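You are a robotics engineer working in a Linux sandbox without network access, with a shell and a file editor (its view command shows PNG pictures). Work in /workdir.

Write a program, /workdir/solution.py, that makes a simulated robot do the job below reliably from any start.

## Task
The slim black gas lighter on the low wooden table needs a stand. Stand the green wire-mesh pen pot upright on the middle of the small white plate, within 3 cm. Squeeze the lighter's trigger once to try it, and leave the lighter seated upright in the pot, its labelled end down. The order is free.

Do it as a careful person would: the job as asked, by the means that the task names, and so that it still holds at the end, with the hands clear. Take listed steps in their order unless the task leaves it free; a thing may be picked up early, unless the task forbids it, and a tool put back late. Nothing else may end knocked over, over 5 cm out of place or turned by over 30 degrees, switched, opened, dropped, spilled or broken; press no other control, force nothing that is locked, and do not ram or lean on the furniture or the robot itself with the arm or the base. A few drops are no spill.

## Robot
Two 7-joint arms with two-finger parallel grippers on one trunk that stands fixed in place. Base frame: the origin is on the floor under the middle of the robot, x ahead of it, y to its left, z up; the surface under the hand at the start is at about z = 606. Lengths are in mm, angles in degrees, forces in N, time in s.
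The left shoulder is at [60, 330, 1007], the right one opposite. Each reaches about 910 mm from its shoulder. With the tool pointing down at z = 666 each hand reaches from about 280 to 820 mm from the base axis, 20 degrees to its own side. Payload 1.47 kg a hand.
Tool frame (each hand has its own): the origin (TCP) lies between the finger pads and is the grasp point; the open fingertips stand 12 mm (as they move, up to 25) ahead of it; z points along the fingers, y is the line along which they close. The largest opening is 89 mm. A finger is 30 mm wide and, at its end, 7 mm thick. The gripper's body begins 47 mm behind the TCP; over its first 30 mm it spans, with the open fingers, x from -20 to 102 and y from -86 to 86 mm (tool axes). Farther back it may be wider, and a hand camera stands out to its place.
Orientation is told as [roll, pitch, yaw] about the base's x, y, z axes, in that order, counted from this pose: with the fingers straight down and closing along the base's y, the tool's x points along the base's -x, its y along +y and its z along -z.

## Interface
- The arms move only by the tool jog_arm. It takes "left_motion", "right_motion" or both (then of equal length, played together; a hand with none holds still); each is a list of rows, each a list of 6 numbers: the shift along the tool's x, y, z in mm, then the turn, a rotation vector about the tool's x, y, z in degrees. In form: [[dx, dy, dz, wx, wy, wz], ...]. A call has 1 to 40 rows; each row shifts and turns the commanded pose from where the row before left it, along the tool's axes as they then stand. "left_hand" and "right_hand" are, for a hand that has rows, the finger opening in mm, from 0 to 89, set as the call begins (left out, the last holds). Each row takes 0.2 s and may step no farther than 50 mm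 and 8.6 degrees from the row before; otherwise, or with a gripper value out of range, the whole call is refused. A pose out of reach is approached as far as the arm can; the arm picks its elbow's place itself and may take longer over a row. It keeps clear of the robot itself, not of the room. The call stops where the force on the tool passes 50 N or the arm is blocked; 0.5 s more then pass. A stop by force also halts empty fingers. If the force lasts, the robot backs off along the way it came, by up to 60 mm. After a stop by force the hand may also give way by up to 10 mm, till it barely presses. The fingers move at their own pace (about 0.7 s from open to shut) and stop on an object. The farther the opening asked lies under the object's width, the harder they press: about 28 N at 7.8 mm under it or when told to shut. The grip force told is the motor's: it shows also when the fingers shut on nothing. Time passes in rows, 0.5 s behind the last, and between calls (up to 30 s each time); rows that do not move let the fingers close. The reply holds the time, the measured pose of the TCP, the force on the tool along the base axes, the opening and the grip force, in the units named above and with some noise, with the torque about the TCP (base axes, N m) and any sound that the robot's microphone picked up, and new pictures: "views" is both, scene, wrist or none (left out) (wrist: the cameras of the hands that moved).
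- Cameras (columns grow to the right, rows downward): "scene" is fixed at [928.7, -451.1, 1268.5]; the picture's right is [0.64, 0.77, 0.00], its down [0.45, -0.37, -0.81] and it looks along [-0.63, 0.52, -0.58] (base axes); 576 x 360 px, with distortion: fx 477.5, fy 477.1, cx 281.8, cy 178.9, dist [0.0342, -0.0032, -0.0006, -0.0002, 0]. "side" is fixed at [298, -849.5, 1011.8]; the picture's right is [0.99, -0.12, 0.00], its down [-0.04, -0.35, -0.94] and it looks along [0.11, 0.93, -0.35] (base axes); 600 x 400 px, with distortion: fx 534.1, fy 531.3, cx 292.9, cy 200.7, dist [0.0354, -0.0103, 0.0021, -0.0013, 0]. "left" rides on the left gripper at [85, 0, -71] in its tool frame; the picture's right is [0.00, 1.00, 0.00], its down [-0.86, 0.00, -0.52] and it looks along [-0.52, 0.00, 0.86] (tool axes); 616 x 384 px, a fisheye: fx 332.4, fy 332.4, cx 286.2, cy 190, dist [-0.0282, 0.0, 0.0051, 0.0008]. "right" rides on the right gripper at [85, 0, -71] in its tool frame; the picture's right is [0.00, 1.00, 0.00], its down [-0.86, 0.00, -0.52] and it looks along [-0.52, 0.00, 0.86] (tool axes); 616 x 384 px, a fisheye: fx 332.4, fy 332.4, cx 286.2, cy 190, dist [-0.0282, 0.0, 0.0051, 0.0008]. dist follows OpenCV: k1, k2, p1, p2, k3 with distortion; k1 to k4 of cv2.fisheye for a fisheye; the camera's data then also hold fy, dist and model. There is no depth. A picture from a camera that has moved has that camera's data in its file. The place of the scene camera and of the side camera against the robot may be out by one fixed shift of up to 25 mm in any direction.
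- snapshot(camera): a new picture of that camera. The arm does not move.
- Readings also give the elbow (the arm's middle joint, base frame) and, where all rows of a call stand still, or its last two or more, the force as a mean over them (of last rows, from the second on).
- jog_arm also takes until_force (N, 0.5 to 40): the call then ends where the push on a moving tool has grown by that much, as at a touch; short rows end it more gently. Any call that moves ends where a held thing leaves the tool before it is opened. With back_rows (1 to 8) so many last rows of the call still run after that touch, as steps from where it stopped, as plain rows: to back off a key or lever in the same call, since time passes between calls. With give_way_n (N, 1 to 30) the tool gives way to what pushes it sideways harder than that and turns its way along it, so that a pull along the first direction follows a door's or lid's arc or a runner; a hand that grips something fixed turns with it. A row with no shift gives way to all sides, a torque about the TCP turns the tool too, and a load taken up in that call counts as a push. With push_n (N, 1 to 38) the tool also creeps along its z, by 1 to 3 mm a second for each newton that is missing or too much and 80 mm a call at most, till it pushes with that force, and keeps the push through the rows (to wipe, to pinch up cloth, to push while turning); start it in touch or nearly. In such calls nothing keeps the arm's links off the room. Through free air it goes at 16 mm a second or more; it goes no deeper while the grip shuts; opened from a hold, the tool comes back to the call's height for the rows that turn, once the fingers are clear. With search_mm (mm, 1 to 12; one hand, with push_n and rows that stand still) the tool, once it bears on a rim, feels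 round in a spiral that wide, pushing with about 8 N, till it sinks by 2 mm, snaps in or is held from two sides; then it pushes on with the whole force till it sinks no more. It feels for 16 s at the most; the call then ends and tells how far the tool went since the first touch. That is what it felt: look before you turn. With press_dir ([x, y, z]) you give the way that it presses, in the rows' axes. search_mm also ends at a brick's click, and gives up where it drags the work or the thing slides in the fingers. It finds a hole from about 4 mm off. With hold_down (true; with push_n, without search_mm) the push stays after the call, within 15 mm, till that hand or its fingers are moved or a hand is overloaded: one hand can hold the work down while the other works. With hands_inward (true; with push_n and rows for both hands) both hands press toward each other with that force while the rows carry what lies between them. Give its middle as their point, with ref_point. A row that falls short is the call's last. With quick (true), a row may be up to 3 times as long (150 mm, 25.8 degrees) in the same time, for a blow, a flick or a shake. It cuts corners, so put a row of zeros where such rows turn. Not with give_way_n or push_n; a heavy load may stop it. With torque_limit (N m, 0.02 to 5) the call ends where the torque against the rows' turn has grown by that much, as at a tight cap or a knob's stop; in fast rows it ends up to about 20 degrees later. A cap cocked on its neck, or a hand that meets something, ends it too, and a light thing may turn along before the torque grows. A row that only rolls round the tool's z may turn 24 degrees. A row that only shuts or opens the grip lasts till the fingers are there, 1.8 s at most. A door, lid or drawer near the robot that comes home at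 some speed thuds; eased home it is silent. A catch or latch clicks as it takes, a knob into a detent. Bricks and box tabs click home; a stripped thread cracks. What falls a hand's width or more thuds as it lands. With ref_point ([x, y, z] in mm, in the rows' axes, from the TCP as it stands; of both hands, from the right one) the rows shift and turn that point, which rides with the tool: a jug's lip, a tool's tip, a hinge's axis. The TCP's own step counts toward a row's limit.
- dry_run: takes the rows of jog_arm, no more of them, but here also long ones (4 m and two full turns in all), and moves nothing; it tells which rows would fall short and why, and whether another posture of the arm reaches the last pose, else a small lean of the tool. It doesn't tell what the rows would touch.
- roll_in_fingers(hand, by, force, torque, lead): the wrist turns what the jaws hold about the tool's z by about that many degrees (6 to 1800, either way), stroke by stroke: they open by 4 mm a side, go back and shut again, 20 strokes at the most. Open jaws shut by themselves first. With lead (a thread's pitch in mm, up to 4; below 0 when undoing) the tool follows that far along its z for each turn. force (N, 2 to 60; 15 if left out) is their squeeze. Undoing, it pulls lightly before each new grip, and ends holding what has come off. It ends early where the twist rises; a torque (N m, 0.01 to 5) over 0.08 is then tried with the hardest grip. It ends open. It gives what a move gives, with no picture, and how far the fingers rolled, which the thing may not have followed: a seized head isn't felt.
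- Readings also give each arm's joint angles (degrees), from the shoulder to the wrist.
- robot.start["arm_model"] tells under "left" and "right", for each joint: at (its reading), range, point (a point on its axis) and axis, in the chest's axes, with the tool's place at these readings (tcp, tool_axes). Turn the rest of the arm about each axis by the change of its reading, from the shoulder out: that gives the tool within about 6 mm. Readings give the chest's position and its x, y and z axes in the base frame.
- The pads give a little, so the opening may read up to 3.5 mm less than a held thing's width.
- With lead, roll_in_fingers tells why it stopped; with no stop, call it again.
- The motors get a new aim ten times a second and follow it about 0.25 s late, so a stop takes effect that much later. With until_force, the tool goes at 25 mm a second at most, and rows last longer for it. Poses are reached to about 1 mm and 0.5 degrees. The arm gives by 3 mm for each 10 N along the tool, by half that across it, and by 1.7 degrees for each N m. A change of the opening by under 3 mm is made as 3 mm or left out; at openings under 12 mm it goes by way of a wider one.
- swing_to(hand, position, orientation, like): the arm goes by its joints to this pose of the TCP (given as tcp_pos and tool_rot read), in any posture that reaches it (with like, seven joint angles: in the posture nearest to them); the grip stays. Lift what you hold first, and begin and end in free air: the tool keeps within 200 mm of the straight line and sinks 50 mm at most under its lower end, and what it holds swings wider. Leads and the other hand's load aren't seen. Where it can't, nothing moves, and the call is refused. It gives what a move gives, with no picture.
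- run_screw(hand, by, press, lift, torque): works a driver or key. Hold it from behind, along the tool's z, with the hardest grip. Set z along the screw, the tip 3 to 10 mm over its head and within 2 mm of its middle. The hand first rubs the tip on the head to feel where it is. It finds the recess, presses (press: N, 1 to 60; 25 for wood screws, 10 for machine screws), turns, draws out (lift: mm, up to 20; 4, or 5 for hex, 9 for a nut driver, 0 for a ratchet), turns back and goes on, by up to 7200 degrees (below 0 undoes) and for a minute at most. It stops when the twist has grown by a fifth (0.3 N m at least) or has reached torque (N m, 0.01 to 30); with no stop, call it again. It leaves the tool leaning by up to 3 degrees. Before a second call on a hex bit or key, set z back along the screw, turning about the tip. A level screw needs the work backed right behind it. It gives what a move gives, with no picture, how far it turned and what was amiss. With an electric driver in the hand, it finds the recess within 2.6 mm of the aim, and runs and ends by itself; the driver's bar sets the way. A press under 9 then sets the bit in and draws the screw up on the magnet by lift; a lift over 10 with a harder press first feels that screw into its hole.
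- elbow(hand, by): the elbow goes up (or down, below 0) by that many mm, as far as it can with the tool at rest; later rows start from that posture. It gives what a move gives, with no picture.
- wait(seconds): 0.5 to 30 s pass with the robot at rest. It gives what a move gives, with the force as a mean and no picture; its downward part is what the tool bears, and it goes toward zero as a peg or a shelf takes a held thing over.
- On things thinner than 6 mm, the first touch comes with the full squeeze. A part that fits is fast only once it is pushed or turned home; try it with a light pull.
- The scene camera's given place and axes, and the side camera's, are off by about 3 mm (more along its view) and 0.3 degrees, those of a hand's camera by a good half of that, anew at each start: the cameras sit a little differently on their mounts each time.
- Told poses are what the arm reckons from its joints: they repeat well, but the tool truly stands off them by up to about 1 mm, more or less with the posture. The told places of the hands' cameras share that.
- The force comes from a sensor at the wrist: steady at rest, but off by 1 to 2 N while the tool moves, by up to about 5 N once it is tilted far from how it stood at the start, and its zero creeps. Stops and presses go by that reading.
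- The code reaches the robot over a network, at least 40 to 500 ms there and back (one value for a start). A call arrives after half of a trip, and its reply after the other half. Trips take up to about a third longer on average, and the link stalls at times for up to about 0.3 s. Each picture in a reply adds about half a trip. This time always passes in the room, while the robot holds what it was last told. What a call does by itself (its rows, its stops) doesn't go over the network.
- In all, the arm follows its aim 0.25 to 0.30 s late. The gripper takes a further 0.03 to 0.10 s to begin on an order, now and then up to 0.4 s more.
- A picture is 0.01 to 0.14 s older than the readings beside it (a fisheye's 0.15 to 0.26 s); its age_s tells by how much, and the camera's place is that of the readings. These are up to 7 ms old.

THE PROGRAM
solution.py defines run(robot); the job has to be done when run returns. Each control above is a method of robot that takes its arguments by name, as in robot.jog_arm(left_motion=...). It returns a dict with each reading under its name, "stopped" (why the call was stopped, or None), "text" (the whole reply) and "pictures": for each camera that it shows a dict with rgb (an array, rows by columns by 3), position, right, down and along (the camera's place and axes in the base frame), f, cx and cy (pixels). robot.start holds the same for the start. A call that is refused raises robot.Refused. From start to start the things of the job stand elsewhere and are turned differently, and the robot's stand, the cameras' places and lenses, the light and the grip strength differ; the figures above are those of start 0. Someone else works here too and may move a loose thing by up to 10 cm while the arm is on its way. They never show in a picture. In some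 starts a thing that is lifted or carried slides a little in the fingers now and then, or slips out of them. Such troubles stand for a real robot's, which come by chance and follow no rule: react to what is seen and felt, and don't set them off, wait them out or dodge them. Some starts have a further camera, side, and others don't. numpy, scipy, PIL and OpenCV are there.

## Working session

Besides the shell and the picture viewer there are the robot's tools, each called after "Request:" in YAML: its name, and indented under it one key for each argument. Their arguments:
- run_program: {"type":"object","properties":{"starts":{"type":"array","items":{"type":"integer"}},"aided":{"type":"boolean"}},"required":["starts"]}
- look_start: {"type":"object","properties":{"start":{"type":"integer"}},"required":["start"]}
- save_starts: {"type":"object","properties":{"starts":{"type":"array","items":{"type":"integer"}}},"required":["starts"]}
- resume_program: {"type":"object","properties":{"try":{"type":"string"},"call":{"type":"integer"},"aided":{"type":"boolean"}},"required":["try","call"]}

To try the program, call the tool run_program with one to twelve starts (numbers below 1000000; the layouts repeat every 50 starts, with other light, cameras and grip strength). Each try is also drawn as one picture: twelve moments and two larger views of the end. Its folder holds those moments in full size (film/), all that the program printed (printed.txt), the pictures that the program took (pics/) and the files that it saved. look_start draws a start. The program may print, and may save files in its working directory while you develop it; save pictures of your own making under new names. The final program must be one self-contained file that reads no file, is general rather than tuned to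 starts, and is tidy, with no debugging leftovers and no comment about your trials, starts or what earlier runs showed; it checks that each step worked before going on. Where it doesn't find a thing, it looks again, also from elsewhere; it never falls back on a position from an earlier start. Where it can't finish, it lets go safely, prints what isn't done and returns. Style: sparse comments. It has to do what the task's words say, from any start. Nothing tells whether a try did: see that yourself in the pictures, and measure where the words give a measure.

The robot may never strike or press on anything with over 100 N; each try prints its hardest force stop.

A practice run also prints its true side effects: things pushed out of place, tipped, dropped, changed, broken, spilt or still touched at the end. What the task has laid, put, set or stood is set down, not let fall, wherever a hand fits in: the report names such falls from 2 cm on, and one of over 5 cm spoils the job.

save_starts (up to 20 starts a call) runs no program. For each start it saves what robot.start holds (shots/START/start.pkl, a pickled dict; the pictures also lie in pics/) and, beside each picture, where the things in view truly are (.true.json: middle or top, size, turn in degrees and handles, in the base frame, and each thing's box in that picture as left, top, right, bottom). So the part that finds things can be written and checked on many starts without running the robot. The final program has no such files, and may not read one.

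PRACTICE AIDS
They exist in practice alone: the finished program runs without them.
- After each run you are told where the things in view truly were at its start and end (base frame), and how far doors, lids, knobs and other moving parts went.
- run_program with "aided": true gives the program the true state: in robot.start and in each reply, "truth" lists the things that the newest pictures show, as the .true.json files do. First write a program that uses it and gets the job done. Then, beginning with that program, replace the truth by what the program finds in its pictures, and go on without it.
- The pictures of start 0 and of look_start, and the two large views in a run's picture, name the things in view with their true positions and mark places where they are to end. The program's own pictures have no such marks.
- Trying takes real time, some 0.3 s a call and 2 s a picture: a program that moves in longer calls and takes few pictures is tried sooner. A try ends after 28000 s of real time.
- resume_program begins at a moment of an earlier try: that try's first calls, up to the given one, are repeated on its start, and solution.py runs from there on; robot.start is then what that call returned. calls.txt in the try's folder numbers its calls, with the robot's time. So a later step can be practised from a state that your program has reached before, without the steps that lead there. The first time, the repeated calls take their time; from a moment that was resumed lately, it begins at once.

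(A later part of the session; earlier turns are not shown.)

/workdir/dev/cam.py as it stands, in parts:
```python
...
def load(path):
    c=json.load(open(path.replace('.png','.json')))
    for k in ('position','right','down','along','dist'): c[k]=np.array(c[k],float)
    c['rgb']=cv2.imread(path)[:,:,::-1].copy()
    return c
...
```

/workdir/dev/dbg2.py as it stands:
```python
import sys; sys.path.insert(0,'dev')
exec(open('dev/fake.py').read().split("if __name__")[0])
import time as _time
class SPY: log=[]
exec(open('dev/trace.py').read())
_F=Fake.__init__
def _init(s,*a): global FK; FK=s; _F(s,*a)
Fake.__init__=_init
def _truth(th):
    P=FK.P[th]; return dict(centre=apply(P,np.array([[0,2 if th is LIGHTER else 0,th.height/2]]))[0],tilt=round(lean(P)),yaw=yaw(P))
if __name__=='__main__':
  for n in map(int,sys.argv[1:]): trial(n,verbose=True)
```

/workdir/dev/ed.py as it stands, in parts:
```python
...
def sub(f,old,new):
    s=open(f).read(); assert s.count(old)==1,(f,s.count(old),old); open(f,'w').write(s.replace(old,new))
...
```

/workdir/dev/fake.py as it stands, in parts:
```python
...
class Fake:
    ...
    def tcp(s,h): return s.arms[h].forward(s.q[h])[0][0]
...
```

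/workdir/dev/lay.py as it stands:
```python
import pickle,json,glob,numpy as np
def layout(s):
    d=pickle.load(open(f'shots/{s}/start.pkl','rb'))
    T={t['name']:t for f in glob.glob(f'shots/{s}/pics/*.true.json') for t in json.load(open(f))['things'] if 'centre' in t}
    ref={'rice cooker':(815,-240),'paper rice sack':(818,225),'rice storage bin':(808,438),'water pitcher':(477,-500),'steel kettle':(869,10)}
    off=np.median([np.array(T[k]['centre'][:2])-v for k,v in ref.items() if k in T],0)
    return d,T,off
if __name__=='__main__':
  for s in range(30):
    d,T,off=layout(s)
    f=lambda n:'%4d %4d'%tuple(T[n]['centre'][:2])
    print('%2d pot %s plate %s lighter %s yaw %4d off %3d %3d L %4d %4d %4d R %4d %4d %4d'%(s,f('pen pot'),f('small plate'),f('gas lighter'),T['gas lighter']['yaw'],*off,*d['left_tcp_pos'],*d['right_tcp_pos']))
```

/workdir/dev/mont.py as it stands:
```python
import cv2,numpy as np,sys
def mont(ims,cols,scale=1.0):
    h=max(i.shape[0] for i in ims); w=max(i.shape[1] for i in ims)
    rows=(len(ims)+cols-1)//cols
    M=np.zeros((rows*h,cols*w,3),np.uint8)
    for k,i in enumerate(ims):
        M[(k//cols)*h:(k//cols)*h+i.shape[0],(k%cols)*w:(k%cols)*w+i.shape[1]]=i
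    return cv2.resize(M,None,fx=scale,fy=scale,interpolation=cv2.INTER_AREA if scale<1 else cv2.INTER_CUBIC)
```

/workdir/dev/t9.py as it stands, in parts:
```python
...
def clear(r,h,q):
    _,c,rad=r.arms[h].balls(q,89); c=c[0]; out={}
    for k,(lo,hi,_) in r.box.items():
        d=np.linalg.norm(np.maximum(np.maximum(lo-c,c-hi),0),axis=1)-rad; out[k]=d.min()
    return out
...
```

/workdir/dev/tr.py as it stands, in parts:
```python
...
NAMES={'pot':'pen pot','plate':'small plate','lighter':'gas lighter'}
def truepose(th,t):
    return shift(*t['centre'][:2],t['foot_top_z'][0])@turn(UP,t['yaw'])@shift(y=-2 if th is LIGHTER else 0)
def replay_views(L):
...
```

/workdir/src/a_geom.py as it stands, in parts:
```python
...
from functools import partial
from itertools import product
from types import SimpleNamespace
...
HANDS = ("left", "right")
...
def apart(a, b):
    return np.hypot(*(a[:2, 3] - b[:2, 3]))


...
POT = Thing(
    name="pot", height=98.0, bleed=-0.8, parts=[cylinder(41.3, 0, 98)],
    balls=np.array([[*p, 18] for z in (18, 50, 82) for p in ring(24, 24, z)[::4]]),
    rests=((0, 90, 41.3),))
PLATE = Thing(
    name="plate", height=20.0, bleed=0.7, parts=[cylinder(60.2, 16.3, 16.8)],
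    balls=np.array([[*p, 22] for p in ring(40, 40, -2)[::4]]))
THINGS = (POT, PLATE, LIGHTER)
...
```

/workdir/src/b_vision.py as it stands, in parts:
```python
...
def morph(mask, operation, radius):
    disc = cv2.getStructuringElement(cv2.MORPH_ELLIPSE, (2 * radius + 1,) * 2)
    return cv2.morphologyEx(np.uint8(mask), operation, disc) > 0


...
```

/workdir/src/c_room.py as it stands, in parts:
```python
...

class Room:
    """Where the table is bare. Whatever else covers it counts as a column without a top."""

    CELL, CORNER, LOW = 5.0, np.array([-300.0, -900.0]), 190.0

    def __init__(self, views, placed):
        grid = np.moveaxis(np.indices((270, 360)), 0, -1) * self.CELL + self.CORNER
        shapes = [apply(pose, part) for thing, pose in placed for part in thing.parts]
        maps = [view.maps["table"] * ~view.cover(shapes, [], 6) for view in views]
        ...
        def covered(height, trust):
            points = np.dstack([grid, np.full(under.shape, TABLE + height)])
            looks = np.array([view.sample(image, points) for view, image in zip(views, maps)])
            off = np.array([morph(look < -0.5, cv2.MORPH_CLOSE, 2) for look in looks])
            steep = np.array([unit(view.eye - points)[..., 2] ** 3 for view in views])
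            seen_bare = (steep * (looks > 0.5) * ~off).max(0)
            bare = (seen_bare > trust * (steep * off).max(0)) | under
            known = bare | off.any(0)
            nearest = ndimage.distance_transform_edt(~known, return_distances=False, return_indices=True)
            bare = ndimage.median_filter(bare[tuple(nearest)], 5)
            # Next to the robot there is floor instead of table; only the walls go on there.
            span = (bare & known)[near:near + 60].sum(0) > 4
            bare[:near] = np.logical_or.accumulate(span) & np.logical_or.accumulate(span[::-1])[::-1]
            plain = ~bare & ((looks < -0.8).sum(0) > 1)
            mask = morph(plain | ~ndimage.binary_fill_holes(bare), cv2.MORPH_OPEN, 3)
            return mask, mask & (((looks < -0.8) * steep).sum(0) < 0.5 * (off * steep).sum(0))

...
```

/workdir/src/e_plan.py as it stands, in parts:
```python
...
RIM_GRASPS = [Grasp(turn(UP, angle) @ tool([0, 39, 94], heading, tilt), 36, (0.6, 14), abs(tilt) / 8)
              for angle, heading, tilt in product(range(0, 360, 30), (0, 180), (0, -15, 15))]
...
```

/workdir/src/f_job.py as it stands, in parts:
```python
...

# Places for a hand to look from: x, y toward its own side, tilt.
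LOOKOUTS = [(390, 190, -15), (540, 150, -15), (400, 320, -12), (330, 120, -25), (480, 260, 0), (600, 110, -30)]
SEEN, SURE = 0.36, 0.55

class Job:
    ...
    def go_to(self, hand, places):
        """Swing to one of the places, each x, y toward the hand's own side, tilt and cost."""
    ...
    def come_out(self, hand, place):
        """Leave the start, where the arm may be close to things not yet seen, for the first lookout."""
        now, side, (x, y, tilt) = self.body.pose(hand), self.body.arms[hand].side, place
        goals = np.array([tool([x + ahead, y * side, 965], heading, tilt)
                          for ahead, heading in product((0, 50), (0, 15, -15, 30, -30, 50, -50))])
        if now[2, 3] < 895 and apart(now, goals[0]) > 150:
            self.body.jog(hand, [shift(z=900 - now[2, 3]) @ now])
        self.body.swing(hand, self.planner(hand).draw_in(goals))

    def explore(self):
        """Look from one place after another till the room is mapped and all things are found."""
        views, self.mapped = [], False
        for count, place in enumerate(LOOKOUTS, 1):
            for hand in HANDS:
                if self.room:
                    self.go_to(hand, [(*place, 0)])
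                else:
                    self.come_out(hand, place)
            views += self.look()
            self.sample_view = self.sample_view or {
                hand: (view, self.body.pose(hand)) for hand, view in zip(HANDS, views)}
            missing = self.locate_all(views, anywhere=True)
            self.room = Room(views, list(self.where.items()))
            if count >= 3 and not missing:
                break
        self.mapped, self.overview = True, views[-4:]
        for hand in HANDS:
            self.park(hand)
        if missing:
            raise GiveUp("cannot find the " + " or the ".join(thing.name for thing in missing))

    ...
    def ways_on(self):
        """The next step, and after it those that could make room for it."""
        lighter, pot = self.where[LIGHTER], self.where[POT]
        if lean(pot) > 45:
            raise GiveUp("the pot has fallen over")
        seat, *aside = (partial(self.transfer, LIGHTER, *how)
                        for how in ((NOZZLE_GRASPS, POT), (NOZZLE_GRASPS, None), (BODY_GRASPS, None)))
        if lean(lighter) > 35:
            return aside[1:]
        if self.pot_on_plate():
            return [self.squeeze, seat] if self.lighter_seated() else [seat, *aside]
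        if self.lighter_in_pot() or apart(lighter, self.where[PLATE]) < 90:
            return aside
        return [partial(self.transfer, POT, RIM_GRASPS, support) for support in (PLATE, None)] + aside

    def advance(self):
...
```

View /workdir/v/a.png

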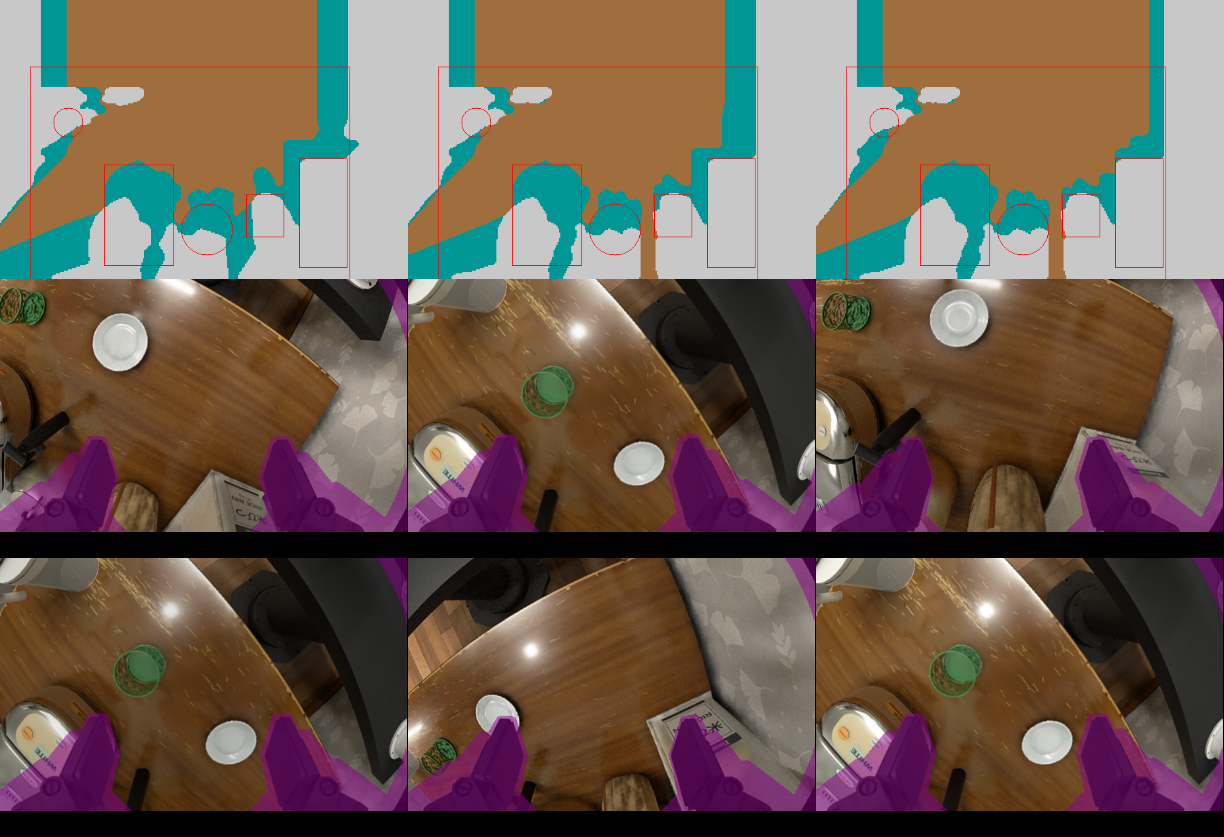

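```bash
cd /workdir; cat dev/ed.py; cat dev/tr.py | head -70; ls runs | wc -l; ls runs/*/log.pkl | wc -l; df -h /workdir | tail -1
```

```text
A,B,C,D,P,J=['/workdir/src/'+f for f in ('a_geom.py','b_vision.py','c_room.py','d_body.py','e_plan.py','f_job.py')]
def sub(f,old,new):
    s=open(f).read(); assert s.count(old)==1,(f,s.count(old),old); open(f,'w').write(s.replace(old,new))
def cut(f,a,b,new):
    s=open(f).read(); i=s.index(a); j=s.index(b,i) if b else len(s); open(f,'w').write(s[:i]+new+s[j:])
import sys,pickle,json,glob,time; sys.path.insert(0,'dev')
from mont import *
from lay import layout
for f in ('a_geom','b_vision','c_room','d_body'): exec(open(f'src/{f}.py').read())
NAMES={'pot':'pen pot','plate':'small plate','lighter':'gas lighter'}
def truepose(th,t):
    return shift(*t['centre'][:2],t['foot_top_z'][0])@turn(UP,t['yaw'])@shift(y=-2 if th is LIGHTER else 0)
def replay_views(L):
    class R: start=L[0][2]
    b=Body(R); out=[]
    for i,(n,kw,rep) in enumerate(L):
        if isinstance(rep,str): continue
        if n=='snapshot':
            b.robot=SimpleNamespace(snapshot=lambda camera:rep); v=b.view(kw['camera']); v.rgb=rep['pictures'][kw['camera']]['rgb']; v.call=i; v.hand=kw['camera']; v.truth=rep.get('truth'); v.tcp=b.pose(v.hand); out.append(v)
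        else: b.now=rep
    return out
def showroom(room,off):
    im=np.zeros(room.tall.shape+(3,),np.uint8); im[:]=(60,110,160); im[room.low<=0]=(150,150,0); im[room.tall<=0]=(200,200,200)
    im=cv2.resize(im,None,fx=2,fy=2,interpolation=cv2.INTER_NEAREST)
    P=lambda x,y:(int((y+off[1]+900)/2.5),int((x+off[0]+300)/2.5))
    for x0,y0,x1,y1 in ((608,350,1008,525),(630,-367,1000,-112),(740,157,896,293),(270,-640,1050,537)): cv2.rectangle(im,P(x0,y0),P(x1,y1),(0,0,255),1)
    cv2.circle(im,P(477,-500),22,(0,0,255),1); cv2.circle(im,P(869,10),38,(0,0,255),1)
    return im[130:,60:-60]
def draw(v,items,sc=1):
    im=np.ascontiguousarray(v.rgb[:,:,::-1]).copy(); im[~v.open]=im[~v.open]//2+[70,0,70]
    im=cv2.resize(im,None,fx=sc,fy=sc,interpolation=cv2.INTER_CUBIC)
    for th,T in items:
        if T is None: continue
        p,n=outline(th,T,v.eye,3.)
        for u in (v.project(p)+.5)*sc-.5: cv2.circle(im,(int(u[0]*8),int(u[1]*8)),6,(0,255,255),-1,cv2.LINE_AA,3)
    return im
if __name__=='__main__':
    L=pickle.load(open('runs/008_start60/log.pkl','rb')); vs=replay_views(L); d,T,off=layout(10)
    placed=[(th,truepose(th,T[NAMES[th.name]])) for th in THINGS]
    ims=[showroom(Room(vs[:2],[]),off)]+[showroom(Room(vs[:n],placed),off) for n in (2,4,6)]
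    for s in (11,19,28,3,7,18,23,26):
        d,T,off=layout(s); placed=[(th,truepose(th,T[NAMES[th.name]])) for th in THINGS]
        vs=replay_views([('start',{},d)]+[('snapshot',{'camera':h},d) for h in HANDS]); ims.append(showroom(Room(vs,placed),off))
    cv2.imwrite('v/a.png',mont(ims,4,0.6))
49
44
/dev/vda        252G  4.9G   77G   6% /
```

```bash
cd /workdir; cat > dev/t21.py <<'E'
exec(open('dev/tr.py').read().split("if __name__")[0])
src=open('src/c_room.py').read()
old="mask = morph(plain | ~ndimage.binary_fill_holes(bare), cv2.MORPH_OPEN, 3)"
new="mask = morph(plain | ~ndimage.binary_fill_holes(morph(bare, cv2.MORPH_CLOSE, 3)), cv2.MORPH_OPEN, 3)"
assert old in src
exec(src.replace(old,new).replace('class Room','class Room2'))
REF={'water pitcher':(477,-500),'rice storage bin':(808,438),'paper rice sack':(818,225),'brown rice bag':(715,438),'rice cooker':(815,-240)}
g=np.moveaxis(np.indices((270,360)),0,-1)*5.+[-300,-900]
for f in sorted(glob.glob('runs/0[12]*/log.pkl')):
    L=pickle.load(open(f,'rb')); 
    idx=[i for i,(n,_,_) in enumerate(L) if n=='snapshot']
    if len(idx)<6: continue
    vs=replay_views(L[:idx[5]+1])
    TT={t['name']:t for v in vs for t in v.truth or [] if 'centre' in t}
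    try: placed=[(th,truepose(th,TT[NAMES[th.name]])) for th in THINGS]
    except KeyError: continue
    k=[k for k in REF if k in TT][0]; off=np.array(TT[k]['centre'][:2])-REF[k]
    x,y=np.moveaxis(g-off,-1,0)
    free=(x>330)&(x<580)&(y>-380)&(y<300)
    pit=np.hypot(x-477,y+500)<50
    o=[]
    for n in (2,4,6):
        for R in (Room,Room2):
            r=R(vs[:n],placed); o.append('%4d/%3d/%3d'%(((r.tall<=0)&free).sum(),100*(r.tall<=0)[pit].mean(),100*(r.low<=0)[pit].mean()))
    print(f[5:-8].ljust(13),' | '.join(' '.join(o[i:i+2]) for i in (0,2,4)),flush=True)
E
python dev/t21.py
```

```text
010_start2       0/ 76/ 99    0/ 76/ 99 |    0/ 76/ 99    0/ 76/ 99 |    0/ 72/ 99    0/ 72/ 99
010_start53      0/ 75/ 93    0/ 75/ 93 |    0/ 75/ 91    0/ 75/ 91 |    0/ 70/ 91    0/ 70/ 91
010_start64      0/ 78/ 90    0/ 78/ 90 |    0/ 78/ 92    0/ 78/ 92 |    0/ 74/ 92    0/ 74/ 92
011_start10      0/ 78/100    0/ 78/100 |    0/ 76/ 94    0/ 76/ 94 |    0/ 66/ 94    0/ 66/ 94
011_start18      0/ 78/ 92    0/ 78/ 92 |    0/ 78/ 92    0/ 78/ 92 |    0/ 72/ 91    0/ 72/ 91
011_start2       0/ 76/ 99    0/ 76/ 99 |    0/ 76/ 99    0/ 76/ 99 |    0/ 72/ 99    0/ 72/ 99
011_start24      0/ 96/100    0/ 96/100 |    0/ 95/ 97    0/ 95/ 97 |    0/ 94/ 97    0/ 94/ 97
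011_start27      0/ 74/ 98    0/ 74/ 98 |    0/ 74/ 93    0/ 74/ 93 |    0/ 74/ 93    0/ 74/ 93
011_start28    160/  0/  0  160/  0/  0 |    0/ 84/ 94    0/ 84/ 94 |    0/ 83/ 93    0/ 83/ 93
012_start55      0/ 73/ 92    0/ 73/ 92 |    0/ 73/ 90    0/ 73/ 90 |    0/ 71/ 90    0/ 71/ 90
012_start66      0/ 72/ 82    0/ 72/ 82 |    0/ 72/ 82    0/ 72/ 82 |    0/ 72/ 80    0/ 72/ 80
016_start126     0/100/100    0/100/100 |    0/ 75/100    0/ 75/100 |    0/ 72/ 93    0/ 72/ 93
016_start66      0/ 77/ 88    0/ 77/ 88 |    0/ 77/ 88    0/ 77/ 88 |    0/ 77/ 88    0/ 77/ 88
017_start103     0/ 88/ 94    0/ 88/ 94 |    0/ 78/ 94    0/ 78/ 94 |    0/ 75/ 94    0/ 75/ 94
017_start110     0/100/100    0/100/100 |    0/ 71/100    0/ 71/100 |    0/ 70/ 93    0/ 70/ 93
017_start112     0/ 74/ 92    0/ 74/ 92 |    0/ 74/100    0/ 74/100 |    0/ 74/ 96    0/ 74/ 96
017_start74      0/ 90/ 95    0/ 90/ 95 |    0/ 88/ 96    0/ 88/ 96 |    0/ 91/ 95    0/ 91/ 95
017_start77      0/ 76/ 90    0/ 76/ 90 |    0/ 71/ 91    0/ 71/ 91 |    0/ 70/ 88    0/ 70/ 88
017_start78      0/ 72/ 90    0/ 72/ 90 |    0/ 72/ 90    0/ 72/ 90 |    0/ 72/ 89    0/ 72/ 89
018_start30      0/ 73/ 92    0/ 73/ 92 |    0/ 75/100    0/ 75/100 |    0/ 74/ 97    0/ 74/ 97
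018_start31      0/100/100    0/100/100 |    0/ 76/100    0/ 76/100 |    0/ 75/ 97    0/ 75/ 97
018_start32      0/ 85/ 94    0/ 85/ 94 |    0/ 80/ 99    0/ 80/ 99 |    0/ 74/ 95    0/ 74/ 95
018_start33      0/ 73/ 75    0/ 73/ 75 |    0/ 72/ 94    0/ 72/ 94 |    0/ 72/ 93    0/ 72/ 93
018_start34      0/ 80/ 95    0/ 80/ 95 |    0/ 79/100    0/ 79/100 |    0/ 79/100    0/ 79/100
019_start128     0/ 78/ 99    0/ 78/ 99 |    0/ 78/ 99    0/ 78/ 99 |    0/ 77/ 99    0/ 77/ 99
019_start82      0/ 78/ 91    0/ 78/ 91 |    0/ 72/ 93    0/ 72/ 93 |    0/ 72/ 91    0/ 72/ 91
019_start83      0/ 83/ 99    0/ 83/ 99 |    0/ 72/ 93    0/ 72/ 93 |    0/ 72/ 92    0/ 72/ 92
020_start35      6/ 81/100    6/ 81/100 |    0/ 77/100    0/ 77/100 |    0/ 74/ 93    0/ 74/ 93
020_start36      0/ 82/ 93    0/ 82/ 93 |    0/ 82/ 93    0/ 82/ 93 |    0/ 81/ 93    0/ 81/ 93
020_start37      0/ 80/ 91    0/ 80/ 91 |    0/ 74/ 91    0/ 74/ 91 |    0/ 71/ 90    0/ 71/ 90
020_start38      0/ 77/ 94    0/ 77/ 94 |    0/ 77/ 94    0/ 77/ 94 |    0/ 75/ 92    0/ 75/ 92
020_start39      0/ 67/ 75    0/ 67/ 75 |    0/ 73/100    0/ 73/100 |    0/ 73/ 99    0/ 73/ 99
021_start124     0/ 89/ 95    0/ 89/ 95 |    0/ 89/ 95    0/ 89/ 95 |    0/ 86/ 91    0/ 86/ 91
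021_start162   340/ 83/ 90    0/ 83/ 90 |  316/ 83/ 90    0/ 83/ 90 |  312/ 75/ 90    0/ 75/ 90
021_start88      0/ 76/ 91    0/ 76/ 91 |    0/ 76/ 91    0/ 76/ 91 |    0/ 72/ 90    0/ 72/ 90
021_start89      0/ 66/ 74    0/ 66/ 74 |    0/ 69/ 96    0/ 69/ 96 |    0/ 69/ 98    0/ 69/ 98
```

```bash
cd /workdir; python - <<'E'
exec(open('dev/ed.py').read())
sub(C,"""            mask = morph(plain | ~ndimage.binary_fill_holes(bare), cv2.MORPH_OPEN, 3)
""","""            beyond = ~ndimage.binary_fill_holes(morph(bare, cv2.MORPH_CLOSE, 3))
            mask = morph(plain | beyond, cv2.MORPH_OPEN, 3)
""")
sub(J,"""# Places for a hand to look from: x, y toward its own side, tilt.
LOOKOUTS = [(390, 190, -15), (540, 150, -15), (400, 320, -12), (330, 120, -25), (480, 260, 0), (600, 110, -30)]
""","""# Places for a hand to look from: x, y toward its own side, tilt. The inner ones need no map of the room.
LOOKOUTS = [(390, 190, -15), (540, 150, -15), (400, 320, -12), (330, 120, -25), (480, 260, 0), (600, 110, -30)]
INNER = [(390, 190, -15), (450, 120, -15), (330, 140, -20)]
""")
sub(J,'''        """Leave the start, where the arm may be close to things not yet seen, for the first lookout."""
''','''        """Go to an inner lookout from where the arm may be close to things not yet seen."""
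''')
sub(J,"""        for count, place in enumerate(LOOKOUTS, 1):
            for hand in HANDS:
                if self.room:
                    self.go_to(hand, [(*place, 0)])
                else:
                    self.come_out(hand, place)
""","""        for count, (place, inner) in enumerate(zip(LOOKOUTS, cycle(INNER)), 1):
            for hand in HANDS:
                if not (self.room and self.go_to(hand, [(*place, 0)])):
                    self.come_out(hand, inner)
""")
sub(A,"from itertools import product","from itertools import cycle, product")
sub(J,"""        return [partial(self.transfer, POT, RIM_GRASPS, support) for support in (PLATE, None)] + aside
""","""        ways = [partial(self.transfer, POT, RIM_GRASPS, support) for support in (PLATE, None)]
        in_the_way = min(apart(lighter, pot), apart(lighter, self.where[PLATE])) < 200
        return ways + aside if in_the_way else ways
""")
E
cat dev/fake.py | head -120; cat dev/ev.py
```

```text
import sys,pickle,time,io,contextlib,os; sys.path.insert(0,'dev'); os.environ['OMP_NUM_THREADS']=os.environ['OPENBLAS_NUM_THREADS']='1'
from lay import layout
import glob
for f in sorted(glob.glob('src/[a-f]_*.py')): exec(compile(open(f).read(),f,'exec'))
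cv2.setNumThreads(1)
disc=lambda r:cv2.getStructuringElement(cv2.MORPH_ELLIPSE,(2*r+1,)*2)
NAMES={'pot':'pen pot','plate':'small plate','lighter':'gas lighter'}
class Refused(Exception): pass
BOX=dict(bin=(608,350,606,1008,525,1000,(200,200,195)),beaker=(612,380,1000,732,500,1200,(200,200,200)),wall=(-500,537,0,1500,900,2000,(170,165,160)),
 cooker=(630,-367,606,1000,-112,785,(200,200,190)),sack=(742,157,606,896,293,1025,(150,125,70)),kettle=(785,-75,606,950,95,840,(160,160,160)),pitcher=(425,-552,606,560,-448,865,(190,190,195)),back=(1050,-900,0,1200,900,2000,(170,165,160)))
class Fake:
    Refused=Refused
    def __init__(s,n,events=None):
        d,T,off=layout(n); s.d=d; s.off=off; s.arms={h:Arm(h,d) for h in HANDS}; s.q={h:np.radians([d[h+'_joint angles']]) for h in HANDS}
        s.w={h:88.8 for h in HANDS}; s.hold=None; s.t=0; s.events=events or {}; s.clicks=0; s.calls=0; s.clear={}; s.jm=99; s.when={}; s.notes=[]
        s.P={th:shift(*T[NAMES[th.name]]['centre'][:2],TABLE)@turn(UP,T[NAMES[th.name]]['yaw'])@shift(y=-2 if th is LIGHTER else 0) for th in THINGS}
        s.box={k:(np.r_[v[:3]]+[*off,0],np.r_[v[3:6]]+[*off,0],v[6]) for k,v in BOX.items()}
        p=d['pictures']['left']; s.cam=p; v,u=np.indices((384,616)); x,y=(u-p['cx'])/p['f'],(v-p['cy'])/p['fy']; r=np.hypot(x,y)+1e-9
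        th=np.linspace(0,1.5,200); a=np.interp(r,th*np.polyval([*p['dist'][::-1],1],th**2),th); s.rays=np.stack([np.sin(a)*x/r,np.sin(a)*y/r,np.cos(a)],-1).astype(np.float32)
        s.start=dict(d); s.start.update(s.reply())
    def tcp(s,h): return s.arms[h].forward(s.q[h])[0][0]
    def reply(s,stopped=None,text=''):
        r=dict(stopped=stopped,text=text,time_s=s.t); s.calls+=1
        for h in HANDS:
            T=s.tcp(h); r.update({h+'_tcp_pos':T[:3,3].tolist(),h+'_tool_rot':Rotation.from_matrix((T@DOWN)[:3,:3]).as_euler('xyz',degrees=True).tolist(),h+'_joint angles':np.degrees(s.q[h][0]).tolist(),h+'_width':s.w[h],h+'_ft_force':[0,0,0],h+'_gripper_force':0})
        return r
    def level(s,th):
        sup,rise={POT:(PLATE,8),LIGHTER:(POT,4.5)}[th]
        return s.P[sup][2,3]+rise if apart(s.P[th],s.P[sup])<25 else TABLE
    def step(s,h):
        if s.hold and s.hold[0]==h: s.P[s.hold[1]]=s.tcp(h)@s.hold[2]
        _,c,r=s.arms[h].balls(s.q[h],s.w[h]); c=c[0]
        if s.hold and s.hold[0]==h: b=balls_of(s.hold[1],s.P[s.hold[1]]); c=np.vstack([c,b[:,:3]]); r=np.r_[r,b[:,3]]
        for k,(lo,hi,_) in s.box.items():
            d=np.linalg.norm(np.maximum(np.maximum(lo-c,c-hi),0),axis=1)-r
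            if k=='pitcher': d=np.hypot(np.maximum(np.hypot(*(c[:,:2]-[477,-500]-s.off).T)-54,0),np.maximum(c[:,2]-865,0))-r
            if d.min()<s.clear.get(k,999): s.clear[k]=d.min(); s.when[k]='%d/b%d'%(s.t,d.argmin())
        o=OTHER[h]; _,c2,r2=s.arms[o].balls(s.q[o],s.w[o]); s.clear['arm']=min(s.clear.get('arm',999),nearest(c[None],r,np.c_[c2[0],r2])[0])
        m=np.degrees(np.minimum(s.q[h]-s.arms[h].limits[:,0],s.arms[h].limits[:,1]-s.q[h]))[0]
        if m.min()<s.jm: s.jm=m.min(); s.jw='%sJ%d@%d'%(h[0],m.argmin()+1,s.t)
        for k in list(s.events):
            if s.events[k](s,h): s.notes.append(k); del s.events[k]
    def jog_arm(s,until_force=None,**kw):
        h='left' if 'left_motion' in kw else 'right'; rows=np.array(kw[h+'_motion']); text=''
        assert len(rows)<=40 and np.linalg.norm(rows[:,:3],axis=1).max()<=50 and np.linalg.norm(rows[:,3:],axis=1).max()<=8.6
        if h+'_hand' in kw:
            w=kw[h+'_hand']
            if s.hold and s.hold[0]==h and w>s.w[h]:
                th=s.hold[1]; s.hold=None
                if lean(s.P[th])>1.5: s.notes.append('LEAN %s %.0f'%(th.name,lean(s.P[th])))
                if s.P[th][2,3]-s.level(th)>3: s.notes.append('FELL %s %.0f'%(th.name,s.P[th][2,3]-s.level(th)))
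                s.P[th]=shift(z=s.level(th)-s.P[th][2,3])@upright(s.P[th])
            if w<s.w[h]:
                for th,G,W in ((POT,RIM_GRASPS,4),(LIGHTER,NOZZLE_GRASPS,21.6),(LIGHTER,BODY_GRASPS,34),(LIGHTER,TRIGGER_GRASPS,45.2)):
                    loc=np.linalg.inv(s.P[th])@s.tcp(h); p=loc[:3,3]
                    if th is LIGHTER:
                        g=min(G,key=lambda g:sum(gap(loc,g.aim)))
                        if max(gap(loc,g.aim))<8 and w<W<s.w[h]: s.P[th]=s.P[th]@turn(UP,g.twist); loc=np.linalg.inv(s.P[th])@s.tcp(h)
                    ok=any(np.hypot(np.hypot(*p[:2])-np.hypot(*g.pose[:2,3]),p[2]-g.pose[2,3])<8 if th is POT else gap(loc,g.pose)[0]<8 and gap(loc,g.pose)[1]<15 for g in G)
                    if ok and w<W<s.w[h]:
                        w=W
                        if G is TRIGGER_GRASPS: s.clicks+=1; text='heard: click'
                        else: s.hold=(h,th,np.linalg.inv(loc))
            s.w[h]=w
        T=s.tcp(h); had=s.hold
        for row in rows:
            T=T@shift(*row[:3])@turn(row[3:],1); s.t+=.2
            if not row.any(): continue
            s.q[h]=s.arms[h].solve(s.q[h],T[None],3); s.step(h)
            if had and not s.hold: return s.reply('held thing left')
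            if until_force and s.hold and s.P[s.hold[1]][2,3]<s.level(s.hold[1]): return s.reply('force')
        s.t+=.7; return s.reply(text=text)
    def swing_to(s,hand,position,orientation,like):
        a,b=s.q[hand],np.radians([like])
        for k in np.linspace(0,1,25): s.q[hand]=a+k*(b-a); s.step(hand)
        s.t+=1+np.degrees(np.abs(b-a).max())/50; return s.reply()
    def snapshot(s,camera):
        T=s.tcp(camera); eye=apply(T,np.array([[85,0,-71.]]))[0]; A=np.array([[0,1,0],[-.857,0,-.515],[-.515,0,.857]])@T[:3,:3].T
        D=s.rays@A.astype(np.float32); D[np.abs(D)<1e-6]=1e-6; t=((TABLE-eye[2])/D[...,2]); X=eye[:2]+t[...,None]*D[...,:2]-s.off
        rgb=np.full((384,616,3),(90,90,90),np.uint8); tab=(t>0)&(X[...,0]>270)&(X[...,1]>-640); rgb[tab]=(150,95,45); depth=np.where(t>0,t,1e5)
        for lo,hi,col in s.box.values():
            a,b=np.float32(lo-eye)/D,np.float32(hi-eye)/D; m,M=np.minimum(a,b),np.maximum(a,b); n=np.maximum(np.maximum(m[...,0],m[...,1]),m[...,2]); f=np.minimum(np.minimum(M[...,0],M[...,1]),M[...,2]); hit=(n<f)&(n>0)&(n<depth); rgb[hit]=col; depth[hit]=n[hit]
        pic=dict(s.cam,position=eye,right=A[0],down=A[1],along=A[2],rgb=rgb)
        v=View.__new__(View); v.eye,v.axes,v.focal,v.centre,v.dist,v.size=eye,A,np.array([pic['f'],pic['fy']]),np.array([pic['cx'],pic['cy']]),np.array(pic['dist']),(384,616)
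        for th,col in ((PLATE,(235,235,235)),(LIGHTER,(25,22,22)),(POT,(50,130,70)),(LIGHTER,(25,22,21))):
            if (s.P[th][:3,3]-eye)@A[2]<20: continue
            m=v.cover([apply(s.P[th],p) for p in th.parts],[],0)
            if col[2]==21: m&=v.cover([apply(s.P[th],cylinder(45,max(0,s.P[POT][2,3]+98-s.P[th][2,3]) if apart(s.P[th],s.P[POT])<50 else 0,220))],[],0)
            if th is POT: m=cv2.erode(np.uint8(m),disc(1))>0
            if th is POT: yy,xx=np.indices(m.shape); m&=((yy%7<4)|(xx%7<4))|(cv2.erode(np.uint8(m),disc(3))==0)|v.cover([apply(s.P[th],cylinder(40,0,3))],[],0)
            rgb[m]=col
        rgb[v.cover([apply(T,p) for p in finger_shapes(s.w[camera])],[],0)]=20
        return dict(pictures={camera:pic})
def trial(n,events=None,verbose=False):
    r=Fake(n,events); t0=time.process_time(); out=io.StringIO(); picks=[]; old=Job.reach
    def reach(self,th,plan): picks.append('%s%s%.0f/%.0f'%(th.name[0],plan.hand[0].upper(),180-lean(plan.high),plan.cost)); return old(self,th,plan)
    Job.reach=reach
    try:
        with contextlib.redirect_stdout(sys.stdout if verbose else out): run(r)
    finally: Job.reach=old
    print('%2d'%n,*picks[:6],'| err %.0f %.0f clicks %d t%.0f cpu%.0f jm%.0f'%(apart(r.P[POT],r.P[PLATE]),apart(r.P[LIGHTER],r.P[POT]),r.clicks,r.t,time.process_time()-t0,r.jm),r.jw if r.jm<4 else '',*['%s %d@%s'%(k,v,r.when.get(k)) for k,v in r.clear.items() if v<22],*r.notes,out.getvalue().replace('\n',' ').replace('The job is done.','OK')[:300],flush=True)
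    return r
if __name__=='__main__':
    for n in map(int,sys.argv[1:]): trial(n)
# fake trials with troubles: ev.py kind layouts...
exec(open('dev/fake.py').read().split("if __name__")[0])
def free(s,th,P):
    b=balls_of(th,P)
    if P[0,3]<250 or P[0,3]>760: return False
    if any(nearest(b[None,:,:3],b[:,3],balls_of(o,s.P[o]))[0]<8 for o in THINGS if o is not th): return False
    return all((np.linalg.norm(np.maximum(np.maximum(lo-b[:,:3],b[:,:3]-hi),0),axis=1)-b[:,3]).min()>8 for lo,hi,_ in s.box.values())
def mover(th,rng):
    def f(s,h):
        if np.linalg.norm(s.tcp(h)[:3,3]-s.P[th][:3,3]-[0,0,th.height/2])>170 or s.t<25: return False
        for _ in range(200):
            a=rng.uniform(0,6.3); P=shift(*(rng.uniform(40,100)*np.array([np.cos(a),np.sin(a),0])))@s.P[th]@turn(UP,rng.uniform(-25,25))
            if free(s,th,P): s.P[th]=P; return True
    return f
def lying(th,P,a,roll):
    return shift(*P[:2,3],TABLE+(17 if th is LIGHTER else 40))@turn(UP,a)@turn([0,1,0],90)@turn(UP,roll)
def dropper(th,rng,how):
    n=[rng.integers(3,9)]
    def f(s,h):
        if not(s.hold and s.hold[1] is th): return False
        if how=='lean':
            if apart(s.P[th],s.P[POT])>4: return False
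            s.P[th]=s.P[POT]@turn(UP,rng.uniform(0,360))@shift(-19,0,10)@turn([0,1,0],23)@turn(UP,rng.uniform(0,360))
        else:
            n[0]-=1
            if n[0]>0: return False
            if how=='slide': s.hold=(h,th,shift(x=rng.uniform(-15,15))@turn([0,1,0],rng.uniform(-8,8))@np.linalg.inv(s.tcp(h))@shift(z=-17)@s.P[th]); return True
            for _ in range(300):
                P=lying(th,shift(*rng.normal(0,15,2))@s.P[th],rng.uniform(0,360),rng.choice([0,180])) if how=='lie' else shift(*rng.normal(0,4,2),TABLE-s.P[th][2,3])@upright(s.P[th])
                if free(s,th,P): break
            s.P[th]=P
        s.hold=None; s.w[h]=0; return True
    return f
def events(kind,n):
    rng=np.random.default_rng(n); th={'p':POT,'d':PLATE,'l':LIGHTER}[kind[0]]
    return {kind:mover(th,rng) if kind[1:]=='move' else dropper(th,rng,kind[1:])}
if __name__=='__main__':
    for k in sys.argv[1].split(','):
        for n in map(int,sys.argv[2:]): trial(n,events(k,n))
```

```bash
cd /workdir; cat > dev/t22.py <<'E'
exec(open('dev/fake.py').read().split("if __name__")[0])
for n in map(int,sys.argv[1:]):
    r=Fake(n); j=Job(r); P=[]
    for h in HANDS: j.come_out(h,INNER[0])
    r.clear={}; r.jm=99
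    for p in INNER[1:]+INNER[:1]:
        for h in HANDS: j.come_out(h,p); P.append(r.tcp(h)[:2,3].round().astype(int).tolist())
    print(n,{k:round(v) for k,v in r.clear.items() if v<60},'jm%.0f'%r.jm,P if n%10==0 else '')
E
python dev/t22.py $(seq 50 79); (python dev/fake.py 50 53 55 62 68 74 > /tmp/a.txt & python dev/fake.py 51 52 58 61 77 78 > /tmp/b.txt; wait); cat /tmp/a.txt /tmp/b.txt | cut -c1-200
```

```text
50 {} jm20 [[450, 120], [450, -120], [380, 140], [380, -140], [440, 190], [440, -190]]
51 {} jm10 
52 {} jm19 
53 {} jm13 
54 {} jm10 
55 {} jm19 
56 {} jm20 
57 {} jm19 
58 {} jm10 
59 {} jm13 
60 {'wall': 42} jm19 [[450, 120], [450, -120], [380, 140], [380, -140], [440, 190], [440, -190]]
61 {} jm19 
62 {} jm10 
63 {} jm20 
64 {} jm19 
65 {} jm20 
66 {} jm13 
67 {} jm18 
68 {} jm19 
69 {} jm22 
70 {'wall': 42} jm19 [[450, 120], [450, -120], [380, 140], [380, -140], [440, 190], [440, -190]]
71 {} jm19 
72 {} jm19 
73 {} jm8 
74 {} jm20 
75 {} jm10 
76 {'wall': 28} jm19 
77 {} jm22 
78 {} jm20 
79 {} jm19 
50 pR15/4 lL30/9 lR52/3 | err 0 2 clicks 1 t129 cpu19 jm9  bin 13@0/b4 beaker 8@0/b17 wall 9@0/b22 OK 
53 pL0/1 lL60/26 lL62/3 | err 0 1 clicks 1 t127 cpu18 jm9  bin 15@59/b1 OK 
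55 pR15/3 lL30/10 lL62/3 | err 1 2 clicks 1 t125 cpu21 jm11  OK 
62 pR0/1 lL15/18 lR52/3 | err 0 1 clicks 1 t113 cpu19 jm17  OK 
68 pL0/1 lL60/19 lR62/3 | err 0 2 clicks 1 t128 cpu18 jm10  OK 
74 pR0/20 lL30/5 lL52/4 | err 0 2 clicks 1 t128 cpu18 jm9  pitcher 12@39/b48 OK 
51 pR15/8 lL15/4 lL52/3 | err 0 1 clicks 1 t113 cpu18 jm18  OK 
52 pR0/1 lL30/4 lL52/3 | err 1 1 clicks 1 t118 cpu18 jm6  OK 
58 pR0/4 lL15/2 lL52/3 | err 0 1 clicks 1 t120 cpu18 jm10  OK 
61 pR0/1 lL15/2 lL52/3 | err 1 1 clicks 1 t118 cpu20 jm11  wall -1@0/b23 OK 
77 pR0/1 lL45/20 lL0/1 lL52/3 | err 0 1 clicks 1 t162 cpu25 jm5  bin 2@58/b1 OK 
78 pR15/3 lL30/16 lR0/2 lR44/7 | err 0 1 clicks 1 t156 cpu23 jm1 lJ7@0 OK 
```

```bash
cd /workdir; cat dev/dbg3.py; timeout 200 python dev/dbg3.py llie 62 2>&1 | cut -c1-170 | head -70
```

```text
import sys
args=sys.argv[1:]
exec(open('dev/dbg2.py').read().rsplit("if __name__",1)[0])
exec(open('dev/ev.py').read().split("\n",2)[2].rsplit("if __name__",1)[0])
r=trial(int(args[1]),events(args[0],int(args[1])),verbose=True)
print({t.name:np.round(p[:3,3]) for t,p in r.P.items()},r.off)
  locate True plate at [449, 31, 616] lean 0.0 | err [0.0, -0.0, 0.0] tilt 0 q0.95 h239 n6 (0.1s)
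  locate True pot at [473, -232, 655] lean 0.0 | err [-0.5, 0.4, 0.1] tilt 0 q0.92 h198 n6 (0.1s)
  locate True lighter at [684, -33, 713] lean 0.0 | err [-0.2, 0.1, -0.0] tilt 0 dyaw 1 q0.94 h221 n13 (0.5s)
  locate True plate at [449, 31, 616] lean 0.0 | err [-0.0, 0.0, 0.1] tilt 0 q0.97 h469 n7 (0.3s)
  locate True pot at [473, -232, 655] lean 0.0 | err [-0.2, 0.5, 0.2] tilt 0 q0.95 h402 n7 (0.2s)
  locate True lighter at [684, -33, 714] lean 0.0 | err [-0.3, -0.0, 0.0] tilt 0 dyaw 1 q0.96 h431 n21 (1.4s)
  locate True plate at [449, 31, 616] lean 0.0 | err [0.0, 0.1, 0.1] tilt 0 q0.98 h611 n7 (0.5s)
  locate True pot at [473, -232, 655] lean 0.0 | err [-0.2, 0.2, 0.3] tilt 0 q0.96 h509 n7 (0.3s)
  locate True lighter at [684, -33, 714] lean 0.1 | err [-0.1, -0.1, 0.0] tilt 0 dyaw 2 q0.97 h530 n21 (2.1s)
  plan_pick pot->plate right cost 1.0 tilt 0 (2.1s)
  locate True pot at [473, -232, 655] lean 0.0 | err [-0.3, 0.3, 0.0] tilt 0 q0.93 h192 n1 (0.0s)
  locate True pot at [473, -232, 655] lean 0.0 | err [-0.1, 0.2, 0.2] tilt 0 q0.96 h503 n1 (0.0s)
  fit_load False2 pot at [460, -88, 702] lean 0.2 | err [0.0, 0.6, 0.0] tilt 0 best q0.89 n19 slid [0.6 0.2] (0.3s)
  locate True plate at [449, 31, 616] lean 0.0 | err [-0.2, 0.1, 0.0] tilt 0 q0.92 h145 n1 (0.0s)
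  fit_load False2 pot at [449, 31, 702] lean 0.1 | err [-0.4, 0.4, 0.2] tilt 0 best q0.90 n19 slid [0.3 0.1] (0.3s)
  locate True plate at [449, 31, 616] lean 0.0 | err [-0.2, 0.1, 0.0] tilt 0 q0.91 h138 n1 (0.0s)
  locate True plate at [449, 31, 616] lean 0.0 | err [-0.3, 0.3, -0.0] tilt 0 q0.91 h141 n1 (0.0s)
  locate True pot at [449, 30, 664] lean 0.7 | err [-0.2, -0.3, 0.7] tilt 0 q0.92 h210 n1 (0.0s)
  locate True lighter at [684, -32, 714] lean 0.0 | err [0.4, 0.9, 0.0] tilt 0 dyaw 1 q0.78 h47 n8 (0.2s)
  plan_pick lighter->pot left cost 17.7 tilt 15 (0.9s)
  locate True lighter at [684, -33, 714] lean 0.0 | err [-0.0, 0.4, 0.0] tilt 0 dyaw -0 q0.90 h109 n8 (0.2s)
  locate True lighter at [684, -32, 714] lean 0.0 | err [0.1, 0.7, 0.0] tilt 0 dyaw -0 q0.93 h156 n8 (0.5s)
Looking again: the lighter has slipped out of the fingers.
  locate True plate at [449, 31, 616] lean 0.0 | err [-0.2, 0.3, -0.0] tilt 0 q0.92 h150 n1 (0.0s)
  locate True pot at [449, 31, 664] lean 0.3 | err [-0.3, -0.0, 0.6] tilt 0 q0.84 h213 n1 (0.0s)
  locate True lighter at [569, 28, 626] lean 86.3 | err [9.1, -59.1, 3.4] tilt 90 dyaw -92 q0.61 h132 n72 (3.0s)
  plan_pick lighter->None left cost 11.0 tilt 11 (9.5s)
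  locate True lighter at [576, 11, 624] lean 87.3 | err [15.9, -76.9, 1.4] tilt 90 dyaw -91 q0.61 h93 n1 (0.0s)
  locate True lighter at [577, 8, 623] lean 88.1 | err [16.9, -79.4, 0.1] tilt 90 dyaw -91 q0.58 h91 n1 (0.0s)
Looking again: the lighter is not where it was.
  locate True plate at [449, 31, 616] lean 0.0 | err [-0.2, 0.3, -0.0] tilt 0 q0.92 h150 n1 (0.0s)
  locate True pot at [449, 31, 664] lean 0.3 | err [-0.3, -0.0, 0.6] tilt 0 q0.84 h213 n1 (0.0s)
  locate True lighter at [573, 18, 623] lean 88.1 | err [13.5, -69.8, 0.1] tilt 90 dyaw -92 q0.60 h127 n1 (0.0s)
  plan_pick lighter->None left cost 15.7 tilt 13 (9.6s)
  locate True lighter at [576, 8, 623] lean 88.2 | err [16.7, -79.2, 0.0] tilt 90 dyaw -91 q0.58 h89 n1 (0.0s)
  locate True lighter at [576, 10, 623] lean 88.6 | err [16.3, -77.8, -0.4] tilt 90 dyaw -92 q0.61 h211 n1 (0.1s)
  locate True lighter at [577, 7, 623] lean 88.7 | err [17.0, -80.3, -0.2] tilt 90 dyaw -92 q0.58 h92 n1 (0.0s)
  locate True lighter at [577, 8, 622] lean 89.1 | err [16.9, -80.0, -0.6] tilt 90 dyaw -92 q0.60 h211 n1 (0.1s)
  locate True lighter at [577, 6, 623] lean 89.1 | err [17.3, -81.9, -0.3] tilt 90 dyaw -92 q0.59 h94 n1 (0.0s)
  locate True lighter at [577, 5, 622] lean 89.4 | err [17.3, -82.1, -0.9] tilt 90 dyaw -92 q0.58 h94 n1 (0.0s)
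Looking again: the fingers did not shut on the lighter.
  locate True plate at [449, 31, 616] lean 0.0 | err [-0.2, 0.3, -0.0] tilt 0 q0.92 h150 n1 (0.0s)
  locate True pot at [449, 31, 664] lean 0.3 | err [-0.3, -0.0, 0.6] tilt 0 q0.84 h213 n1 (0.0s)
  locate True lighter at [574, 16, 622] lean 89.4 | err [14.6, -71.7, -1.0] tilt 90 dyaw -93 q0.60 h127 n1 (0.0s)
  plan_pick lighter->None left cost 22.4 tilt 15 (9.0s)
  locate True lighter at [577, 6, 623] lean 89.1 | err [17.0, -81.1, -0.5] tilt 90 dyaw -93 q0.60 h92 n1 (0.0s)
  locate True lighter at [577, 7, 622] lean 89.2 | err [16.8, -80.3, -0.6] tilt 90 dyaw -93 q0.60 h211 n1 (0.1s)
  locate True lighter at [577, 5, 622] lean 89.2 | err [17.3, -82.1, -0.5] tilt 90 dyaw -93 q0.59 h93 n1 (0.0s)
  locate True lighter at [577, 6, 622] lean 89.4 | err [17.2, -81.1, -0.8] tilt 90 dyaw -93 q0.60 h211 n1 (0.1s)
Looking again: the fingers did not shut on the lighter.
  locate True plate at [449, 31, 616] lean 0.0 | err [-0.2, 0.3, -0.0] tilt 0 q0.92 h150 n1 (0.0s)
  locate True pot at [449, 31, 664] lean 0.3 | err [-0.3, -0.0, 0.6] tilt 0 q0.84 h213 n1 (0.0s)
  locate True lighter at [574, 17, 622] lean 89.6 | err [14.3, -70.1, -1.4] tilt 90 dyaw -94 q0.60 h128 n1 (0.0s)
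  plan_pick lighter->None left cost 26.4 tilt 15 (8.2s)
  locate True lighter at [577, 7, 623] lean 89.2 | err [16.8, -80.3, -0.5] tilt 90 dyaw -94 q0.60 h93 n1 (0.0s)
  locate True lighter at [577, 8, 622] lean 89.3 | err [16.7, -80.0, -0.6] tilt 90 dyaw -94 q0.60 h210 n1 (0.1s)
  locate True lighter at [577, 6, 622] lean 89.3 | err [17.3, -81.8, -0.7] tilt 90 dyaw -94 q0.59 h95 n1 (0.0s)
Looking again: the fingers did not shut on the lighter.
  locate True plate at [449, 31, 616] lean 0.0 | err [-0.3, 0.2, 0.0] tilt 0 q0.90 h145 n1 (0.0s)
  locate True pot at [449, 31, 663] lean 0.5 | err [-0.3, 0.1, 0.5] tilt 0 q0.84 h213 n1 (0.0s)
  locate True lighter at [573, 13, 623] lean 89.1 | err [13.4, -74.6, -0.3] tilt 90 dyaw -95 q0.46 h50 n1 (0.0s)
  plan_pick lighter->None left cost 29.1 tilt 15 (8.9s)
  locate True lighter at [577, 6, 623] lean 89.1 | err [16.8, -81.0, -0.3] tilt 90 dyaw -94 q0.60 h93 n1 (0.0s)
  locate True lighter at [577, 6, 622] lean 89.4 | err [16.8, -81.5, -0.6] tilt 90 dyaw -94 q0.57 h141 n1 (0.1s)
  locate True lighter at [577, 5, 623] lean 89.3 | err [17.5, -83.0, -0.4] tilt 90 dyaw -94 q0.59 h93 n1 (0.0s)
  locate True lighter at [577, 5, 622] lean 89.7 | err [17.1, -82.4, -1.1] tilt 90 dyaw -94 q0.55 h141 n1 (0.1s)
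Looking again: the fingers did not shut on the lighter.
  locate True plate at [449, 31, 616] lean 0.0 | err [-0.3, 0.2, 0.0] tilt 0 q0.90 h145 n1 (0.0s)
  locate True pot at [449, 31, 663] lean 0.5 | err [-0.3, 0.1, 0.5] tilt 0 q0.84 h213 n1 (0.0s)
  locate True lighter at [573, 13, 622] lean 89.6 | err [13.6, -74.2, -0.7] tilt 90 dyaw -95 q0.46 h51 n1 (0.0s)
```

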